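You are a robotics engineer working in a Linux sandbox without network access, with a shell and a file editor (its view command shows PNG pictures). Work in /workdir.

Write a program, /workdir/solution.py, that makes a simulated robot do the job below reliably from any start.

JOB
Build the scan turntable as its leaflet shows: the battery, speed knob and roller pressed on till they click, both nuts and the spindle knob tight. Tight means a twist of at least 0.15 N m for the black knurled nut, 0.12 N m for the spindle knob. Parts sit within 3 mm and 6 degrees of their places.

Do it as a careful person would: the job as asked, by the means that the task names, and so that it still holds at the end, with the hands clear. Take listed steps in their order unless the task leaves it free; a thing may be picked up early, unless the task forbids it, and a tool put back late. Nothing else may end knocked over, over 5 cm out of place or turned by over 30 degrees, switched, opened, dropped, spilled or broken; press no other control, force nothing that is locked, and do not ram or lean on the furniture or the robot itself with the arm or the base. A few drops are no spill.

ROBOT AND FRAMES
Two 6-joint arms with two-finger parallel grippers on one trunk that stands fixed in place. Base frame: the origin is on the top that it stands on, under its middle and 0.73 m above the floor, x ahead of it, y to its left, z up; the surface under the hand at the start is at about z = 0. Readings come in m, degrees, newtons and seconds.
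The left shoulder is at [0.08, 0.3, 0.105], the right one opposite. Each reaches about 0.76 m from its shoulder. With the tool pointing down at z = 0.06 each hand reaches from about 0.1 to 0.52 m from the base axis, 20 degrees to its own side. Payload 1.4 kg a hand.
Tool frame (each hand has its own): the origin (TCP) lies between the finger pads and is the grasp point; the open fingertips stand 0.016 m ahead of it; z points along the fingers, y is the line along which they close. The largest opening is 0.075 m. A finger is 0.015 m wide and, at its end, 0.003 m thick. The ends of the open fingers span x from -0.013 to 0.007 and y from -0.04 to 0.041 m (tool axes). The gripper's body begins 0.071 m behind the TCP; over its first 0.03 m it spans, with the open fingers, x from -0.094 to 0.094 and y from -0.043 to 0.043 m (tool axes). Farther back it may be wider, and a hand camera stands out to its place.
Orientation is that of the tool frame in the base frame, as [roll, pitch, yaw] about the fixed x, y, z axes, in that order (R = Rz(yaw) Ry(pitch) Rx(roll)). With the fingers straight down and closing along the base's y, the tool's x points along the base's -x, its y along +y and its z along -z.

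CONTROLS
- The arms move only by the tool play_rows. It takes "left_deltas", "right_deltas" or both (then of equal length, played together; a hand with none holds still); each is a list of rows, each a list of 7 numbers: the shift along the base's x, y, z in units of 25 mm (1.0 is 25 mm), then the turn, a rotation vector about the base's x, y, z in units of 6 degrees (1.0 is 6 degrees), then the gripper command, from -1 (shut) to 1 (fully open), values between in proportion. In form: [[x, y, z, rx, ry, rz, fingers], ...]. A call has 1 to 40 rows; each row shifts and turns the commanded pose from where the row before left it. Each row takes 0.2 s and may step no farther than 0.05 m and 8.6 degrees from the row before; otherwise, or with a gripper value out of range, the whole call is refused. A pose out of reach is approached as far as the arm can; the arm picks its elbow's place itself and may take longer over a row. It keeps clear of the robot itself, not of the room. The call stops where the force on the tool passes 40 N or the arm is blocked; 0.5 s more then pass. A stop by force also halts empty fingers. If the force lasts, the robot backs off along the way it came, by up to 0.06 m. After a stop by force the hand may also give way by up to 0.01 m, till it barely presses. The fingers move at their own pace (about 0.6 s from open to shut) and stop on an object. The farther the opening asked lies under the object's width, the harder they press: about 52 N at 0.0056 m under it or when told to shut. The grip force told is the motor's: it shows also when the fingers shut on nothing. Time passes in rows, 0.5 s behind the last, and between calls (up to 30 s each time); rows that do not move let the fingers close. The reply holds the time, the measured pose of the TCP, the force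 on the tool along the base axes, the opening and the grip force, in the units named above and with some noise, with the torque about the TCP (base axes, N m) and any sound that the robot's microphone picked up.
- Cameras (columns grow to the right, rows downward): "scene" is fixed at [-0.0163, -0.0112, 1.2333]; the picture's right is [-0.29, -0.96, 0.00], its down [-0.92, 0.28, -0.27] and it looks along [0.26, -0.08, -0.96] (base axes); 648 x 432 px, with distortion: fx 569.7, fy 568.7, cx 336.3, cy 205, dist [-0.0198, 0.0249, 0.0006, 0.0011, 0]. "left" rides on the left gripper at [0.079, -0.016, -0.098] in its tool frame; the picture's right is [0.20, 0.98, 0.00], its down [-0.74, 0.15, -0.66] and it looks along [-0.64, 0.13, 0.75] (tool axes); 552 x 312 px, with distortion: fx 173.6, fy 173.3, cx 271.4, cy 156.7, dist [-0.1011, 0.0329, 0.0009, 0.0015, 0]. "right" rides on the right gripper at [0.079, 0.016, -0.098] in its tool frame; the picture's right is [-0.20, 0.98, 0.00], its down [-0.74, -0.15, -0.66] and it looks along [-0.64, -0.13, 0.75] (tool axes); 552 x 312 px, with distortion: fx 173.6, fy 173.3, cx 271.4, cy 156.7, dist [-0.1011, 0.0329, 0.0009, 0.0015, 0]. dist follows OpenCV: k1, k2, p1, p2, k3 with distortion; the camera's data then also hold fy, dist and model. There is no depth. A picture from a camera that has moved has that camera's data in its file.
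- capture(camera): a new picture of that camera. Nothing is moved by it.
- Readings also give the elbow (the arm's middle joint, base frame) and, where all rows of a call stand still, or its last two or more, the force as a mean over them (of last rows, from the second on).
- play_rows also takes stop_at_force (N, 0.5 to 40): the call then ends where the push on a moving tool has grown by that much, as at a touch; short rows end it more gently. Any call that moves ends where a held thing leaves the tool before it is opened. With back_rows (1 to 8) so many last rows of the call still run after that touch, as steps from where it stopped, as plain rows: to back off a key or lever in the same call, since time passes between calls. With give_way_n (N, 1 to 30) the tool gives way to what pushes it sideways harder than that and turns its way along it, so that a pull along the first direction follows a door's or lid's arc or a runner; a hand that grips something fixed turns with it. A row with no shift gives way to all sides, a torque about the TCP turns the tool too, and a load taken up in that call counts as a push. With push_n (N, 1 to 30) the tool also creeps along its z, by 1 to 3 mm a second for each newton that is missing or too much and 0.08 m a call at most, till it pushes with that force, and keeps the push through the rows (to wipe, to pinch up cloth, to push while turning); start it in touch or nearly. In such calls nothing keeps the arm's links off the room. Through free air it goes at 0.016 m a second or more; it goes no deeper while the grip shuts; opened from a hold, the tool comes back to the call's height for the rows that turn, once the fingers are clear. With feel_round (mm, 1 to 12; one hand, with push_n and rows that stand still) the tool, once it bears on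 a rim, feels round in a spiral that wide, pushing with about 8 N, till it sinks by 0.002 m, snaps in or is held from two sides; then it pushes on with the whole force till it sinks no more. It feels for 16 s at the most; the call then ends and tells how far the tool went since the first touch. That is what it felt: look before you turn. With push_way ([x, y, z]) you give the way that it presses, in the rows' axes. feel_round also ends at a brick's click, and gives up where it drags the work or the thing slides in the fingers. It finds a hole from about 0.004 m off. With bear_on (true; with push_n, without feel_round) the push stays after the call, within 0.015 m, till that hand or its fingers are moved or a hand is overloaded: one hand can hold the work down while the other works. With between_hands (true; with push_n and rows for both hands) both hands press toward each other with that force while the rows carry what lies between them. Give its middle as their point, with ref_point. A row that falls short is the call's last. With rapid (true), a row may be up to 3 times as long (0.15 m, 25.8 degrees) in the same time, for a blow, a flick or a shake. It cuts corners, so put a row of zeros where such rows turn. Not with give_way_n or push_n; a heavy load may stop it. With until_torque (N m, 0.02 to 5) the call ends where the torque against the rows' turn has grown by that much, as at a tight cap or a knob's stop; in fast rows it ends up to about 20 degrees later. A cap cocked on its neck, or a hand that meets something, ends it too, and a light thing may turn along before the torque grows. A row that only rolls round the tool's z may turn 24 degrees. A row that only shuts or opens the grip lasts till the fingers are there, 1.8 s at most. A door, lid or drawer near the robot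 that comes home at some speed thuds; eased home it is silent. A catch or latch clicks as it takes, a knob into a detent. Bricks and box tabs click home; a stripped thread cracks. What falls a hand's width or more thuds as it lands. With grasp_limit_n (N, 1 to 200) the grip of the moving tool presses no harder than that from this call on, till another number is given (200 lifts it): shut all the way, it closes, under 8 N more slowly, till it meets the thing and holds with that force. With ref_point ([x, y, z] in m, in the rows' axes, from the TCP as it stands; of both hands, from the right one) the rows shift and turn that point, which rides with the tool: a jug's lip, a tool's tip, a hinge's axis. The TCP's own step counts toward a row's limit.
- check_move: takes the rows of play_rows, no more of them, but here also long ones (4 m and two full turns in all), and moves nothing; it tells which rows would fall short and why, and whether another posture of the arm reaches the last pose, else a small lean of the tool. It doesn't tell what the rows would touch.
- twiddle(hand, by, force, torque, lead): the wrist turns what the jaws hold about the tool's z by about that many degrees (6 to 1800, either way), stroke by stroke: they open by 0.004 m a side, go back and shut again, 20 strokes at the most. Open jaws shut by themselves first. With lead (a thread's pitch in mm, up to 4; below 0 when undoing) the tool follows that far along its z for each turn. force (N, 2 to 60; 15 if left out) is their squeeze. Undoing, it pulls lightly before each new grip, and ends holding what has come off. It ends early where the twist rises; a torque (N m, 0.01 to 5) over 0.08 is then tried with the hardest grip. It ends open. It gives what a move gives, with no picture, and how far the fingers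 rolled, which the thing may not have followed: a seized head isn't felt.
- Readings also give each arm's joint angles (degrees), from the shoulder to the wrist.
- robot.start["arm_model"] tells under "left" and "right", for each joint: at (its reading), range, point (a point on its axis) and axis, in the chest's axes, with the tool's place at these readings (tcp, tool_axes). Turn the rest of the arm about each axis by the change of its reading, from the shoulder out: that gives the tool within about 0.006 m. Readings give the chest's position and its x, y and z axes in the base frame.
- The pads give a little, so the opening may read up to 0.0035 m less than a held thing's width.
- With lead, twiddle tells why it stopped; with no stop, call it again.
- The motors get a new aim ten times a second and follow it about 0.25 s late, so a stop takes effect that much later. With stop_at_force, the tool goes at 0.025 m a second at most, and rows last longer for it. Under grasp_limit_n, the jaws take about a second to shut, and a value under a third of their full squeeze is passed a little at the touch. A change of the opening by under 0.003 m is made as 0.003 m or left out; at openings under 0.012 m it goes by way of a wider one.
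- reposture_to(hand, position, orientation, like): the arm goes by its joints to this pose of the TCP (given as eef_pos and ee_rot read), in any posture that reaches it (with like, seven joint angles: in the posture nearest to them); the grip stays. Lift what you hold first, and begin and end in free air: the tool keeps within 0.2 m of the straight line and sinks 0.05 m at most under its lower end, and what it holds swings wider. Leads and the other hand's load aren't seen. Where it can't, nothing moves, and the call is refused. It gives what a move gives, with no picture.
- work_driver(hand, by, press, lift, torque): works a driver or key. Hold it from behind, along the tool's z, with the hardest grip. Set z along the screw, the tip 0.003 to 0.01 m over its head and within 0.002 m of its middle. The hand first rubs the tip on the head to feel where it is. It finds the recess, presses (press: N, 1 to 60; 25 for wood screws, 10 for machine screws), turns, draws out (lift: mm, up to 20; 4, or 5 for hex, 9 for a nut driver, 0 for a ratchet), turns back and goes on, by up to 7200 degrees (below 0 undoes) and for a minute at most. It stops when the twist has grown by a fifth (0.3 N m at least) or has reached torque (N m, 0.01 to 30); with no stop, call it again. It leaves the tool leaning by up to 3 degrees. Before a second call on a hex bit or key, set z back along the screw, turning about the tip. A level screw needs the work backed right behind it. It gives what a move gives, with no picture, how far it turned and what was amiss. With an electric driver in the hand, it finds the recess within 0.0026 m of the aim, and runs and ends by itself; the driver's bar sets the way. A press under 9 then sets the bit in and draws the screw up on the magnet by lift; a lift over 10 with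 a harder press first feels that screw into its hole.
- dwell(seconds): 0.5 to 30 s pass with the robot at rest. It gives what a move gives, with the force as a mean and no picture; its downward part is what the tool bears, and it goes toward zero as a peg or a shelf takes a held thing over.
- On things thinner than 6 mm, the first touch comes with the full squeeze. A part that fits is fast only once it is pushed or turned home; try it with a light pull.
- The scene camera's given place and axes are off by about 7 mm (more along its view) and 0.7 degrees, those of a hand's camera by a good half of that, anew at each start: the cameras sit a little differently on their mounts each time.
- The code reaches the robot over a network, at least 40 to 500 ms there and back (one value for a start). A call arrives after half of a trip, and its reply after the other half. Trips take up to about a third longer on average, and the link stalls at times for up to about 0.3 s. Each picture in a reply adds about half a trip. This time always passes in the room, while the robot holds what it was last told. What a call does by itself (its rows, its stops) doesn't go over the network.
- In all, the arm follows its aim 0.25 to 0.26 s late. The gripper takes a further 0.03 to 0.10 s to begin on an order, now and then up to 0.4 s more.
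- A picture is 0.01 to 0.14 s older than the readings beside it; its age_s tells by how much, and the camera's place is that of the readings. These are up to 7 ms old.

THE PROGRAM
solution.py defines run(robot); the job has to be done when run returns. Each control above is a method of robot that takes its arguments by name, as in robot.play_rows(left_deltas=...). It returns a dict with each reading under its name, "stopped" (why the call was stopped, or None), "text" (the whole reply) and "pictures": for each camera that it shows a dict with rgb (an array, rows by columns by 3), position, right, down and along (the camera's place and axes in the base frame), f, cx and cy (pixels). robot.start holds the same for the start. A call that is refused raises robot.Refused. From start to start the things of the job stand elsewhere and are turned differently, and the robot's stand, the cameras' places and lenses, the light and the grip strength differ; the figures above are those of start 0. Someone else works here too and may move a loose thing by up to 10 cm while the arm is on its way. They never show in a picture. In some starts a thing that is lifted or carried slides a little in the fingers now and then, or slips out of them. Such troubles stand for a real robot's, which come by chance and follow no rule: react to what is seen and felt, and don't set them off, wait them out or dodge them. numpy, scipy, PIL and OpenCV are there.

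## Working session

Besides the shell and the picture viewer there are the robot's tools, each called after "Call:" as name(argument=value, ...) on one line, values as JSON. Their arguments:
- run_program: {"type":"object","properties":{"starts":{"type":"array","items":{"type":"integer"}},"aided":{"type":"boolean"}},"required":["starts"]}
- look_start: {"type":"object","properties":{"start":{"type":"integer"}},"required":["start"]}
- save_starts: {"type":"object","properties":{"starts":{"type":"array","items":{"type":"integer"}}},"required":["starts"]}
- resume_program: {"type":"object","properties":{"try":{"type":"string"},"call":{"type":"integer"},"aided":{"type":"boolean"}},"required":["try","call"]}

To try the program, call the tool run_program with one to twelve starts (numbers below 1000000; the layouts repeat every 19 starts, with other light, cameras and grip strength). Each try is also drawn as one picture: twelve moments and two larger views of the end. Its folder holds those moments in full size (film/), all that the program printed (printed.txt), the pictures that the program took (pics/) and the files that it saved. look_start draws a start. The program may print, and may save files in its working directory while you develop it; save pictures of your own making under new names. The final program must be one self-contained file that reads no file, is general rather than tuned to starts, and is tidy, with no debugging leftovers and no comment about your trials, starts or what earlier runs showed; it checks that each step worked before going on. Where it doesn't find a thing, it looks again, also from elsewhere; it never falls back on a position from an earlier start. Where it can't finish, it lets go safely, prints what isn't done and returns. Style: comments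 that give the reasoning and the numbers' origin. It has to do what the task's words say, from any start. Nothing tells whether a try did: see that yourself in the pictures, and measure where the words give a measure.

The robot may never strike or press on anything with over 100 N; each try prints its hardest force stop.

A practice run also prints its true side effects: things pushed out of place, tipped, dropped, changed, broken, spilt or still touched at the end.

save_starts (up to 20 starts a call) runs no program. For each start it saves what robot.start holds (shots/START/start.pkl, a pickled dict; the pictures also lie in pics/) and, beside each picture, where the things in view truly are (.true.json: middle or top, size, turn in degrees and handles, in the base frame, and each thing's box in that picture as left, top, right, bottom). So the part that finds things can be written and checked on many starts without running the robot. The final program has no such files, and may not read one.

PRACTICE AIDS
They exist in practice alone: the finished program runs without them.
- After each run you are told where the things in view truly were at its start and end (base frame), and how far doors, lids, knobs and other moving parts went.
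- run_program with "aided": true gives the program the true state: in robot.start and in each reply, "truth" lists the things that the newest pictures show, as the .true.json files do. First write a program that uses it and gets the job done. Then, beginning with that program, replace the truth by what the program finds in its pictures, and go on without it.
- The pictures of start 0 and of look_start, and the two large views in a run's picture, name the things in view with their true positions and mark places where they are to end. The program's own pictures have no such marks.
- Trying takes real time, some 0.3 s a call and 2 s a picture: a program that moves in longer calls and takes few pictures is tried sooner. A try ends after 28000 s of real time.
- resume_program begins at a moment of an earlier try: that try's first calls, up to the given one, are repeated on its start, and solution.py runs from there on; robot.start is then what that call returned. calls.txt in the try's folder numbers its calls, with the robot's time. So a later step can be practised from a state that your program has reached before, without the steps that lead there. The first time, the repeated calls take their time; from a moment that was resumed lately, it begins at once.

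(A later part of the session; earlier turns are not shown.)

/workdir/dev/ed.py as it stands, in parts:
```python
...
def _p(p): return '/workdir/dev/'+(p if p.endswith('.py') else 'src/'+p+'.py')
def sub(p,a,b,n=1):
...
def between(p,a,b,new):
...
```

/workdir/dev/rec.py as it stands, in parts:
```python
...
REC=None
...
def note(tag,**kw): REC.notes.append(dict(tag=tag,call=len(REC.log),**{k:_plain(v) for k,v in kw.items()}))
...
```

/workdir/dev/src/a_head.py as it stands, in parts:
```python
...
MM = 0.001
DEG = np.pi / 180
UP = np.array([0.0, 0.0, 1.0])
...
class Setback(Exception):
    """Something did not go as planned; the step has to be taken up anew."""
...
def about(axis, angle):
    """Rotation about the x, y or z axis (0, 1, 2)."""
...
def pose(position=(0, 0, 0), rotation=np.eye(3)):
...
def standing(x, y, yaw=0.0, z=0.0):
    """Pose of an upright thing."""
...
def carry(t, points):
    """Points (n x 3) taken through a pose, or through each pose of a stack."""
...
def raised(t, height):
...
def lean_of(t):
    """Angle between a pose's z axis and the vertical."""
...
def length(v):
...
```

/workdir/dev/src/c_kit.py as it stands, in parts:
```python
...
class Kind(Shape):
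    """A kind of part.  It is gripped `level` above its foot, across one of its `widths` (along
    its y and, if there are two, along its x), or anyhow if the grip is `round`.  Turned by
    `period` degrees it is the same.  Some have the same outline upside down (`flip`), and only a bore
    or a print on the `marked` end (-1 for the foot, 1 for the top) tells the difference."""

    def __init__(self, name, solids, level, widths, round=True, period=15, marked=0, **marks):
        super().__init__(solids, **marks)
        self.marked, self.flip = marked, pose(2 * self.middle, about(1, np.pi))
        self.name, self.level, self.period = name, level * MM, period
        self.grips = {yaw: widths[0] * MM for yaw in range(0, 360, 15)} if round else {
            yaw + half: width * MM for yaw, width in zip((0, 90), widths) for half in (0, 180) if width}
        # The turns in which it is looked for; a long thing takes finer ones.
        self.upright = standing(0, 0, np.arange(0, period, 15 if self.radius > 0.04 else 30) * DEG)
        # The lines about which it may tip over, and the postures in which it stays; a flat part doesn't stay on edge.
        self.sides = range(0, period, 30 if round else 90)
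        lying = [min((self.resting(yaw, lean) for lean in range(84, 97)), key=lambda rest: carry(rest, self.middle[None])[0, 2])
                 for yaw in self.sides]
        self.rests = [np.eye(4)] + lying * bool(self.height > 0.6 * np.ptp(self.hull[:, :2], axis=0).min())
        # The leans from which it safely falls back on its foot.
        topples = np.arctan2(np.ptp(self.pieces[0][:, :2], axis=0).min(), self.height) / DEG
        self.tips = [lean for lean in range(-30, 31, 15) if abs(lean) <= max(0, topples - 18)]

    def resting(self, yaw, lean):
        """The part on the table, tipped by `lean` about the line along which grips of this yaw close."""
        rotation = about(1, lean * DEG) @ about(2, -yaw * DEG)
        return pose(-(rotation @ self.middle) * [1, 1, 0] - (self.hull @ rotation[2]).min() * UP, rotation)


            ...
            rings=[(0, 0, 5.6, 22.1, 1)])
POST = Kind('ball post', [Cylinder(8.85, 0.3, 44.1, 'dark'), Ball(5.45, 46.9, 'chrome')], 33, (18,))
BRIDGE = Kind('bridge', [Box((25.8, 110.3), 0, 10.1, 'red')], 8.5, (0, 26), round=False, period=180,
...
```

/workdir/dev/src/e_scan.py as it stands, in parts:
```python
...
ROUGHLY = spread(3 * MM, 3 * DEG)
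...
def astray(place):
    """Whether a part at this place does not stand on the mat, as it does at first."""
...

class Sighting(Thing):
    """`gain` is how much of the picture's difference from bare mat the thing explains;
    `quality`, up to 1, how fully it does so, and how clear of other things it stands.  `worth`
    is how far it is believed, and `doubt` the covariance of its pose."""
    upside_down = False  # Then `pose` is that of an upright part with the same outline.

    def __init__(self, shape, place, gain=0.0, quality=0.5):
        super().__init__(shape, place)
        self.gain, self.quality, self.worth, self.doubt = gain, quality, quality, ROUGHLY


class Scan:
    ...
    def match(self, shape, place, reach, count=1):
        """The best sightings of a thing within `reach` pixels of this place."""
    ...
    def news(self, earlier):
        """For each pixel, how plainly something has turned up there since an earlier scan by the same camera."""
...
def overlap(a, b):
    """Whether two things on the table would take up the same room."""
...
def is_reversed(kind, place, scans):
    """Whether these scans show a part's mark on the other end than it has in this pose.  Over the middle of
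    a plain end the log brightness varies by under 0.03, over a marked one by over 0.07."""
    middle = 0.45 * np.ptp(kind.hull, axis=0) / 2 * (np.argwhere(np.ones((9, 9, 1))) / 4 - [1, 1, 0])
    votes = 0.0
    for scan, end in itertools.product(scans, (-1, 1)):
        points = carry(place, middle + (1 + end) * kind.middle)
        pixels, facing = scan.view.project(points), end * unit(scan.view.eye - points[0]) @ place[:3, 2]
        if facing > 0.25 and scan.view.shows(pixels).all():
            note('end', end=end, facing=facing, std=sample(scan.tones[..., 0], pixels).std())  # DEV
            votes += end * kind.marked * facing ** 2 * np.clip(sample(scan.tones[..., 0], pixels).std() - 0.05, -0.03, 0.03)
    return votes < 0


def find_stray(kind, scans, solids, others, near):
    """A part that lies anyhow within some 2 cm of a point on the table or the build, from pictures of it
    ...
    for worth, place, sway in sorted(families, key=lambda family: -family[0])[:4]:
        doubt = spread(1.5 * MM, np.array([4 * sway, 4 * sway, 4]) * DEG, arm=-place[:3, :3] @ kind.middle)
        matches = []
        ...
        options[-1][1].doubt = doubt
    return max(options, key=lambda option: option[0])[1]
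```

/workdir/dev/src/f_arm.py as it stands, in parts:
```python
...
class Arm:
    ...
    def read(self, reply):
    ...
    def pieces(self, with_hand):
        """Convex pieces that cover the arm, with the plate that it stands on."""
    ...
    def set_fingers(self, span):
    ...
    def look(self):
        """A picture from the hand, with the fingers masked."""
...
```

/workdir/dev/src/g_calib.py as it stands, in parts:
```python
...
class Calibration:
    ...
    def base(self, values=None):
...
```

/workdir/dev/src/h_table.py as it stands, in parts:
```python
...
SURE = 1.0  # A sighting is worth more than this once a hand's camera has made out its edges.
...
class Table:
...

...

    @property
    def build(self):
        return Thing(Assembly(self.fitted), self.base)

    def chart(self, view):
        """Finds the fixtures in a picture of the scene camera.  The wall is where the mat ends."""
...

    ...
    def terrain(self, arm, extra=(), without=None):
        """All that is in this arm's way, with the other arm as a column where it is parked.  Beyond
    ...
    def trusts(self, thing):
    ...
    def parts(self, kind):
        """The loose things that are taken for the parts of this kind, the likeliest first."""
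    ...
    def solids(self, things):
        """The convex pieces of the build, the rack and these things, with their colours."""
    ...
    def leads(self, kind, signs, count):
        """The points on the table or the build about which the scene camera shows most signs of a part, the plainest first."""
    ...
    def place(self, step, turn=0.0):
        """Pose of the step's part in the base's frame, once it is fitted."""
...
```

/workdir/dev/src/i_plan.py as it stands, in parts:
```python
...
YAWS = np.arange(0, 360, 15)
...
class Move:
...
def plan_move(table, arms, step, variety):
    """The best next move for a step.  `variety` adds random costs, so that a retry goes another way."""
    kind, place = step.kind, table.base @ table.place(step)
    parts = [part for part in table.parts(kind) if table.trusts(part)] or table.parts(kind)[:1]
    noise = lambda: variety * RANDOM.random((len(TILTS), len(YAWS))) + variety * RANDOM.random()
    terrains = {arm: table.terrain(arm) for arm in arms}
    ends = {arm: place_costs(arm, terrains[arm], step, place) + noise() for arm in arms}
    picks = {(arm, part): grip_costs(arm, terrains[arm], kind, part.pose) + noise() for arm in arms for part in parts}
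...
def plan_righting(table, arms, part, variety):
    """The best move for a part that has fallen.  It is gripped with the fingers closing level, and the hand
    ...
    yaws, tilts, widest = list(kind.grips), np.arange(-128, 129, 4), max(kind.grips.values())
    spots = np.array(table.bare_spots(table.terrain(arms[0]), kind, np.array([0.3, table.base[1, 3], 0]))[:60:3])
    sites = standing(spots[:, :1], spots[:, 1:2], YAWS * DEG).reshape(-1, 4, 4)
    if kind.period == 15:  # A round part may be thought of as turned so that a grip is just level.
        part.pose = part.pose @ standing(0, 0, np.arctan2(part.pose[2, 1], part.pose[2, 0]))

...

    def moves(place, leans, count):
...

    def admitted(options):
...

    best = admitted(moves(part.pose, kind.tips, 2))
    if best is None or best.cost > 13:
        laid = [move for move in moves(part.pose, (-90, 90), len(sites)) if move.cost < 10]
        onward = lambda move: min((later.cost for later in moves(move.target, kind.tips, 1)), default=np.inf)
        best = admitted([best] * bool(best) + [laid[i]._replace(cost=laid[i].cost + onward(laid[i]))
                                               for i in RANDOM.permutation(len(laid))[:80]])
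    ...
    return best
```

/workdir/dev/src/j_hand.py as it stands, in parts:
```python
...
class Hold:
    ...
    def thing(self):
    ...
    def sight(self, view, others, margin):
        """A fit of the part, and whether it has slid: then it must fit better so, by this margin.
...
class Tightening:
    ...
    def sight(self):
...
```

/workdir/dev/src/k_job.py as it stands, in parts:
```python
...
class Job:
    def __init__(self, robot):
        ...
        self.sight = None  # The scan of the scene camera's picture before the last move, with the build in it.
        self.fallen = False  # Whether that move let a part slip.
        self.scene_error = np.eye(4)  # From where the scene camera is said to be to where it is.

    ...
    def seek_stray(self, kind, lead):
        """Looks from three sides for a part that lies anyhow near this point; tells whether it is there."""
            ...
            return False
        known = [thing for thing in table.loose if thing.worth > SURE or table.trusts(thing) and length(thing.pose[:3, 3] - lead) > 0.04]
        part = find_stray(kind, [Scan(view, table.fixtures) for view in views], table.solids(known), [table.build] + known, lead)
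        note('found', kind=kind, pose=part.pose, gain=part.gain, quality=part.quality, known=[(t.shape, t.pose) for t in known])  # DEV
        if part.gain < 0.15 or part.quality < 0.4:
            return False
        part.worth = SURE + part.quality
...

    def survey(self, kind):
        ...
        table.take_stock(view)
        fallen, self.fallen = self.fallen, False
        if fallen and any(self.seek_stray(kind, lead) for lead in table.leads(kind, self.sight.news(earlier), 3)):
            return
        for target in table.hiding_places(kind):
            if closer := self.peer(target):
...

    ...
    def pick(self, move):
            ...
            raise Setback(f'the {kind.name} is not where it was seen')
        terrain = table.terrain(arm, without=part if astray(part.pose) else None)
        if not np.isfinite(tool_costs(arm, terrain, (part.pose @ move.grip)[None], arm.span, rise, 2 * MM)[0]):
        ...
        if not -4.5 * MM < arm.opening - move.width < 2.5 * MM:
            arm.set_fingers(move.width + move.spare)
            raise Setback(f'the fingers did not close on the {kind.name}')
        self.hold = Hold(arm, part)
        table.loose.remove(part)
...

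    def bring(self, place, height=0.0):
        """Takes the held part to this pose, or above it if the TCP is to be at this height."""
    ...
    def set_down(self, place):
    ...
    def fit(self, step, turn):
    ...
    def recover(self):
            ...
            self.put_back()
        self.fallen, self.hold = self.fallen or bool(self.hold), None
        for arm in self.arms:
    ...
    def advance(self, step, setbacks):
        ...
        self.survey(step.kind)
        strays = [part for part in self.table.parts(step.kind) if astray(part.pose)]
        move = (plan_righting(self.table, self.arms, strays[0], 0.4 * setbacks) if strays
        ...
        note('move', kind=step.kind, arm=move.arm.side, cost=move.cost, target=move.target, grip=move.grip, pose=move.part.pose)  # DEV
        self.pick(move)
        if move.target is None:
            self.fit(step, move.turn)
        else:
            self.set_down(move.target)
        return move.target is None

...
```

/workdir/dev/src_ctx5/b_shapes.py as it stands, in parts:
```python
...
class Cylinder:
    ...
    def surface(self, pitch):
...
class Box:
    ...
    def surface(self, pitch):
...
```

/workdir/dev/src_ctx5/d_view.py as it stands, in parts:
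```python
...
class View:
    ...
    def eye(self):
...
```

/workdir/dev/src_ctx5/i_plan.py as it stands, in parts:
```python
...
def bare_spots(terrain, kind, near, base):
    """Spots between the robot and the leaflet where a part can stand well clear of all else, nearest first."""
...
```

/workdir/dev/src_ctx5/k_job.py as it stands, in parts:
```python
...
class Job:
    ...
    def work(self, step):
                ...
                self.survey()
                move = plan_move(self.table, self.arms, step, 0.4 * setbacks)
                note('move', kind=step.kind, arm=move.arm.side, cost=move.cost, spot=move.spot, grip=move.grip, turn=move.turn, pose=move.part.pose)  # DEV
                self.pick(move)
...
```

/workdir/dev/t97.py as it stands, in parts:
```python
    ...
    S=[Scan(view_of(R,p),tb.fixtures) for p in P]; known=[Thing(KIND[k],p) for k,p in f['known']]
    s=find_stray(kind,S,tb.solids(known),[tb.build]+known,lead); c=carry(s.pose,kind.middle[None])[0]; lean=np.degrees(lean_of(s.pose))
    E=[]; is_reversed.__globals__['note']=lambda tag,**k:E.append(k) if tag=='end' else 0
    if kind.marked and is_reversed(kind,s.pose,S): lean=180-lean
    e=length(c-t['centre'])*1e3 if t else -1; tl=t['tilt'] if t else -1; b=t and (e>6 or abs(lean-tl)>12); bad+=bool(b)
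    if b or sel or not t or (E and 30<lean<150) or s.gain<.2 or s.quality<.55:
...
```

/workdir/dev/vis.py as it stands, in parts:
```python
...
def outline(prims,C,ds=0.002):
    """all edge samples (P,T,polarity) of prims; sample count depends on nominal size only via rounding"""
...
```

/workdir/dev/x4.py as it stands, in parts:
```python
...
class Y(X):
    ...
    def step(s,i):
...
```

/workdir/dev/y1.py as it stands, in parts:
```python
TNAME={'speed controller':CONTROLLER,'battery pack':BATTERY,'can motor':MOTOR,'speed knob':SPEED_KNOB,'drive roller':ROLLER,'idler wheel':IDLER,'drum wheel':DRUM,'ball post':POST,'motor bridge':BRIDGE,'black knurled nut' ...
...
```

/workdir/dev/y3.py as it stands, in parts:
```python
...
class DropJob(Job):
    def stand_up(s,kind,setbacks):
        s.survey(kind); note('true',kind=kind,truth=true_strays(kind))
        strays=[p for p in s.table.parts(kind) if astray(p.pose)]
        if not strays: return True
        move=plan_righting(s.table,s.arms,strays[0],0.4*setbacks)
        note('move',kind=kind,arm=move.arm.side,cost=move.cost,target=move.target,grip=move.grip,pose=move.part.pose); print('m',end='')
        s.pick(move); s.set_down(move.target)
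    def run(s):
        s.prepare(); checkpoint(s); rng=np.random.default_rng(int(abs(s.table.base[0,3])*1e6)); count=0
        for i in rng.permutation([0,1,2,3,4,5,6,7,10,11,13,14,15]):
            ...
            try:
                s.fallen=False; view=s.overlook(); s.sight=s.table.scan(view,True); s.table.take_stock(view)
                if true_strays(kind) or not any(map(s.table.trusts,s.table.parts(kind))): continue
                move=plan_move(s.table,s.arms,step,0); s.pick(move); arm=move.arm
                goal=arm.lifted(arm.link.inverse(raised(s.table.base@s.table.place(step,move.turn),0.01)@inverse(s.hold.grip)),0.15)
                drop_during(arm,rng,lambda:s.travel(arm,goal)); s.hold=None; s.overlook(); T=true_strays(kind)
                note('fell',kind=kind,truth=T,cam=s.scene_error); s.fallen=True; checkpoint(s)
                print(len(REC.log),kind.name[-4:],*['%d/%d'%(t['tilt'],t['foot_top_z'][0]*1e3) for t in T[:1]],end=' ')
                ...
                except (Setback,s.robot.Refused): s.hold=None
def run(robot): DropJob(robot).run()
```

View /workdir/v/a.png

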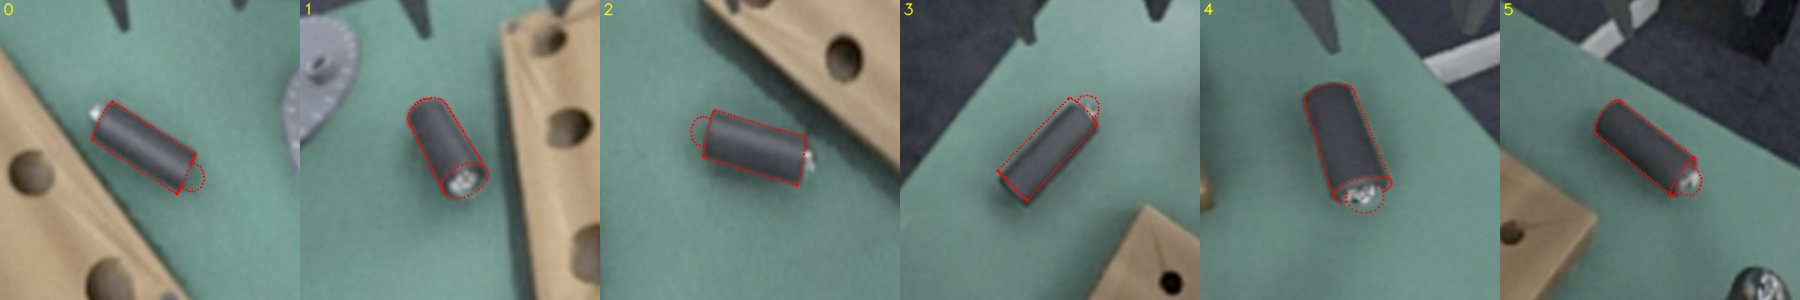

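```bash
cd /workdir/dev; cat > /tmp/e9.py <<'EOF'
from ed import *
sub('c_kit',"        self.marked, self.flip = marked, pose(2 * self.middle, about(1, np.pi))\n",
"        self.marked, self.ends = marked, {-1: solids[0].surface(MM)[:, 2].min(), 1: solids[0].surface(MM)[:, 2].max()}\n        self.flip = pose(sum(self.ends.values()) * UP, about(1, np.pi))\n")
sub('c_kit',"{-1: solids[0].surface(MM)[:, 2].min(), 1: solids[0].surface(MM)[:, 2].max()}","{-1: self.pieces[0][:, 2].min(), 1: self.pieces[0][:, 2].max()}")
sub('c_kit',"""Some have the same outline upside down (`flip`), and only a bore
    or a print on the `marked` end""","""Some have much the same outline upside down (`flip`), and only a bore,
    a print or a ball on the `marked` end""")
sub('c_kit',"'chrome')], 33, (18,))","'chrome')], 33, (18,), marked=1)")
sub('e_scan',"for scan, end in itertools.product(scans, (-1, 1)):\n        points = carry(place, middle + (1 + end) * kind.middle)","for scan, (end, height) in itertools.product(scans, kind.ends.items()):\n        points = carry(place, middle + height * UP)")
sub('e_scan',"    return max(options, key=lambda option: option[0])[1]\n","""    part = max(options, key=lambda option: option[0])[1]
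    if is_reversed(kind, part.pose, scans):
        part.upside_down = lean_of(part.pose) < 45 * DEG
        part.pose = part.pose if part.upside_down else part.pose @ kind.flip
    return part
""")
sub('e_scan','''same outline.
''','''same outline.

    @property
    def fallen(self):
        return self.upside_down or astray(self.pose)
''')
# tidy the order in Sighting
s=open('src/e_scan.py').read()
prop='''
    @property
    def fallen(self):
        return self.upside_down or astray(self.pose)
'''
s=s.replace(prop,'',1).replace("quality, quality, ROUGHLY\n","quality, quality, ROUGHLY\n"+prop,1); open('src/e_scan.py','w').write(s)
sub('t97.py',"    E=[]; is_reversed.__globals__['note']=lambda tag,**k:E.append(k) if tag=='end' else 0\n    if kind.marked and is_reversed(kind,s.pose,S): lean=180-lean\n","    if s.upside_down: lean=180-lean\n")
sub('t97.py',"    s=find_stray(","    E=[]; is_reversed.__globals__['note']=lambda tag,**k:E.append(k) if tag=='end' else 0\n    s=find_stray(")
# planner
sub('i_plan',"    spots = np.array(table.bare_spots(table.terrain(arms[0]), kind, np.array([0.3, table.base[1, 3], 0]))[:60:3])\n    sites = standing(spots[:, :1], spots[:, 1:2], YAWS * DEG).reshape(-1, 4, 4)\n",
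"    spots = table.bare_spots(table.terrain(arms[0]), kind, np.array([0.3, table.base[1, 3], 0]))\n    sites = np.array([standing(*spot[:2], YAWS * DEG) for spot in spots[:60:1 + len(spots) // 30]]).reshape(-1, 4, 4)\n    if not spots:\n        raise Setback(f'there is no room to stand the {kind.name} up')\n")
sub('i_plan',"    best = admitted(moves(part.pose, kind.tips, 2))\n","    best = None if part.upside_down else admitted(moves(part.pose, kind.tips, 2))\n")
sub('i_plan',"        onward = lambda move: min((later.cost for later in moves(move.target, kind.tips, 1)), default=np.inf)\n",
"        truly = kind.flip if part.upside_down else np.eye(4)\n        onward = lambda move: min((later.cost for later in moves(move.target @ truly, kind.tips, 1)), default=np.inf)\n")
sub('i_plan',"if move.cost < 10]","if move.cost < 10 + 6 * part.upside_down]")
sub('i_plan','''    terrains = {arm: table.terrain(arm) for arm in arms}
    ends''','''    fallen = next((part for part in parts if part.fallen), None)
    # A fallen part comes first, as it may be in the way.  The large ones fit best straight from where they lean.
    if fallen and (kind.radius < 0.04 or lean_of(fallen.pose) > 30 * DEG):
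        return plan_righting(table, arms, fallen, variety)
    terrains = {arm: table.terrain(arm, without=fallen) for arm in arms}
    ends''')
sub('i_plan',"    kind, place = step.kind, table.base @ table.place(step)\n    parts","    kind, place = step.kind, table.base @ table.place(step)\n    parts")
# job
between('k_job',"        strays = [part for part in self.table.parts(step.kind)","        note('move'","        move = plan_move(self.table, self.arms, step, 0.4 * setbacks)\n")
sub('k_job',"""        self.pick(move)
        if move.target is None:
            self.fit(step, move.turn)
        else:
            self.set_down(move.target)
""","""        fallen = move.part.fallen
        self.leads = [middle_of(step.kind, move.part.pose)] * int(fallen)
        self.pick(move)
        self.leads = []
        if move.target is None:
            self.fit(step, move.turn)
        else:
            self.set_down(move.target)
            self.leads = [middle_of(step.kind, move.target) * [1, 1, 0]] * int(fallen)  # It may roll, or topple again.
""")
sub('k_job',"middle_of(step.kind, move.part.pose)]","underneath(step.kind, move.part.pose)]")
sub('k_job',"middle_of(step.kind, move.target) * [1, 1, 0]]","underneath(step.kind, move.target)]")
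sub('e_scan','''class Sighting(Thing):''','''def underneath(kind, place):
    """The point under the middle of a part at this place, at the height at which it rests."""
    return np.r_[carry(place, kind.middle[None])[0, :2], max(0.0, carry(place, kind.hull)[:, 2].min())]


class Sighting(Thing):''')
sub('k_job',"        self.fallen = False  # Whether that move let a part slip.\n","        self.slipped = False  # Whether that move let a part slip.\n        self.leads = []  # Where it has left a part that had fallen.\n")
sub('k_job',"self.fallen, self.hold = self.fallen or bool(self.hold), None","self.slipped, self.hold = self.slipped or bool(self.hold), None")
between('k_job',"        fallen, self.fallen = self.fallen, False","        for target in table.hiding_places",'''        leads = self.leads + (table.leads(kind, self.sight.news(earlier), 3) if self.slipped else [])
        self.leads, self.slipped = [], False
        if any(self.seek_stray(kind, lead) for lead in leads):
            return
''')
between('k_job',"        known = [thing for thing in table.loose if thing.worth > SURE or","        part = find_stray",'''        nearby = lambda thing: length(underneath(thing.shape, thing.pose) - lead) < 0.04
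        table.loose = [thing for thing in table.loose if not (thing.shape is kind and thing.fallen and nearby(thing))]
        known = [thing for thing in table.loose if thing.worth > SURE or table.trusts(thing) and not nearby(thing)]
''')
sub('k_job',"        if part.gain < 0.15 or part.quality < 0.4:\n","        # A dark part on the dark plate shows by its edges alone, of which 0.55 or more match.\n        if part.gain + part.quality - 0.15 * sum(overlap(part, old) for old in table.mistakes if old.fallen) < 0.55:\n")
sub('k_job',"without=part if astray(part.pose) else None","without=part if part.fallen else None")
sub('k_job',"""            arm.set_fingers(move.width + move.spare)
""","""            arm.set_fingers(move.width + move.spare)
            table.mistakes.append(copy.copy(part))
""")
sub('y3.py',"""        strays=[p for p in s.table.parts(kind) if astray(p.pose)]
        if not strays: return True
        move=plan_righting(s.table,s.arms,strays[0],0.4*setbacks)
""","""        strays=[p for p in s.table.parts(kind) if p.fallen]
        if not strays: return True
        move=plan_move(s.table,s.arms,s.step,0.4*setbacks)
""")
sub('y3.py',"        s.pick(move); s.set_down(move.target)","""        s.leads=[underneath(kind,move.part.pose)]; s.pick(move); s.leads=[]
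        if move.target is None:
            s.bring(raised(s.table.base@s.table.place(s.step,move.turn),0.02)); t=min((t for t in (s.hold.arm.look(),REC.truth)[1] if TNAME.get(t['name']) is kind),key=lambda t:-t['centre'][2])
            print('held',t['tilt'],np.round(1e3*(carry(s.hold.thing.pose,kind.middle[None])[0]-t['centre'])),end=''); s.bring(raised(s.home,0.02),0.15); s.set_down(s.home); return True
        s.set_down(move.target); s.leads=[underneath(kind,move.target)]""")
sub('y3.py',"s.fallen=False;","s.slipped=False; s.leads=[]; s.step=step;")
sub('y3.py',"s.fallen=True;","s.slipped=True;")
sub('y3.py',"s.pick(move); arm=move.arm","s.home=move.part.pose; s.pick(move); arm=move.arm")
sub('y3.py',"rng=np.random.default_rng(int(abs(s.table.base[0,3])*1e6))","rng=np.random.default_rng(int(abs(s.table.base[0,3])*1e6)+1)")
sub('y3.py',"def run(robot): DropJob(robot).run()","""_p=print
def print(*a,**k):
    if a and str(a[0]).startswith('Trying'): return _p('['+a[0][13:].replace('the ','')[-16:-1]+']',end='')
    if a and str(a[0]).startswith('['): return
    _p(*a,**k)
def run(robot): DropJob(robot).run()""")
EOF
PYTHONPATH=. python /tmp/e9.py; python build.py y1.py y3.py; python t97.py 4 29 42 0 9 43 92 26 2>&1 | tail -3; python t94.py 3 1 2>&1 | tail -3; grep -n "def plan_move" -A22 src/i_plan.py | head -14
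```

```text
2669 lines
0 knob t180>177 e1 g0.61 q0.95 1:0.8/33 1:1.0/38 1:0.6/29 | 4 post t90>91 e4 g0.63 q0.85 1:0.7/24 | 9 ller t180>179 e3 g0.65 q0.97 1:0.9/53 1:0.8/58 1:0.9/42 | 26 tery t90>91 e3 g0.60 q0.92 -1:0.3/6 1:0.6/32 | 29 post t90>88 e3 g0.36 q0.87 -1:0.5/29 -1:0.3/17 | 42 post t90>88 e2 g0.71 q0.92 -1:0.5/24 | 43 tery t180>178 e1 g0.75 q0.92 1:0.8/1 1:0.8/3 1:0.6/1 | 92 ller t90>89 e2 g0.64 q0.93 1:0.6/35 -1:0.6/10 | bad 0
1 post z9 t89 r c11.9 p5 l6>90 6s | 3 otor z13 t91 r c5.1 p39 l37>15 1s | 96:def plan_move(table, arms, step, variety):
97-    """The best next move for a step.  `variety` adds random costs, so that a retry goes another way."""
98-    kind, place = step.kind, table.base @ table.place(step)
99-    parts = [part for part in table.parts(kind) if table.trusts(part)] or table.parts(kind)[:1]
100-    noise = lambda: variety * RANDOM.random((len(TILTS), len(YAWS))) + variety * RANDOM.random()
101-    fallen = next((part for part in parts if part.fallen), None)
102-    # A fallen part comes first, as it may be in the way.  The large ones fit best straight from where they lean.
103-    if fallen and (kind.radius < 0.04 or lean_of(fallen.pose) > 30 * DEG):
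104-        return plan_righting(table, arms, fallen, variety)
105-    terrains = {arm: table.terrain(arm, without=fallen) for arm in arms}
106-    ends = {arm: place_costs(arm, terrains[arm], step, place) + noise() for arm in arms}
107-    picks = {(arm, part): grip_costs(arm, terrains[arm], kind, part.pose) + noise() for arm in arms for part in parts}
108-    same = np.where(YAWS % kind.period == 0, 0, np.inf)[:, None, None]
109-    moves = [Move(arm, part, carry_costs(kind, costs, ends[arm]) + same) for (arm, part), costs in picks.items()]
```

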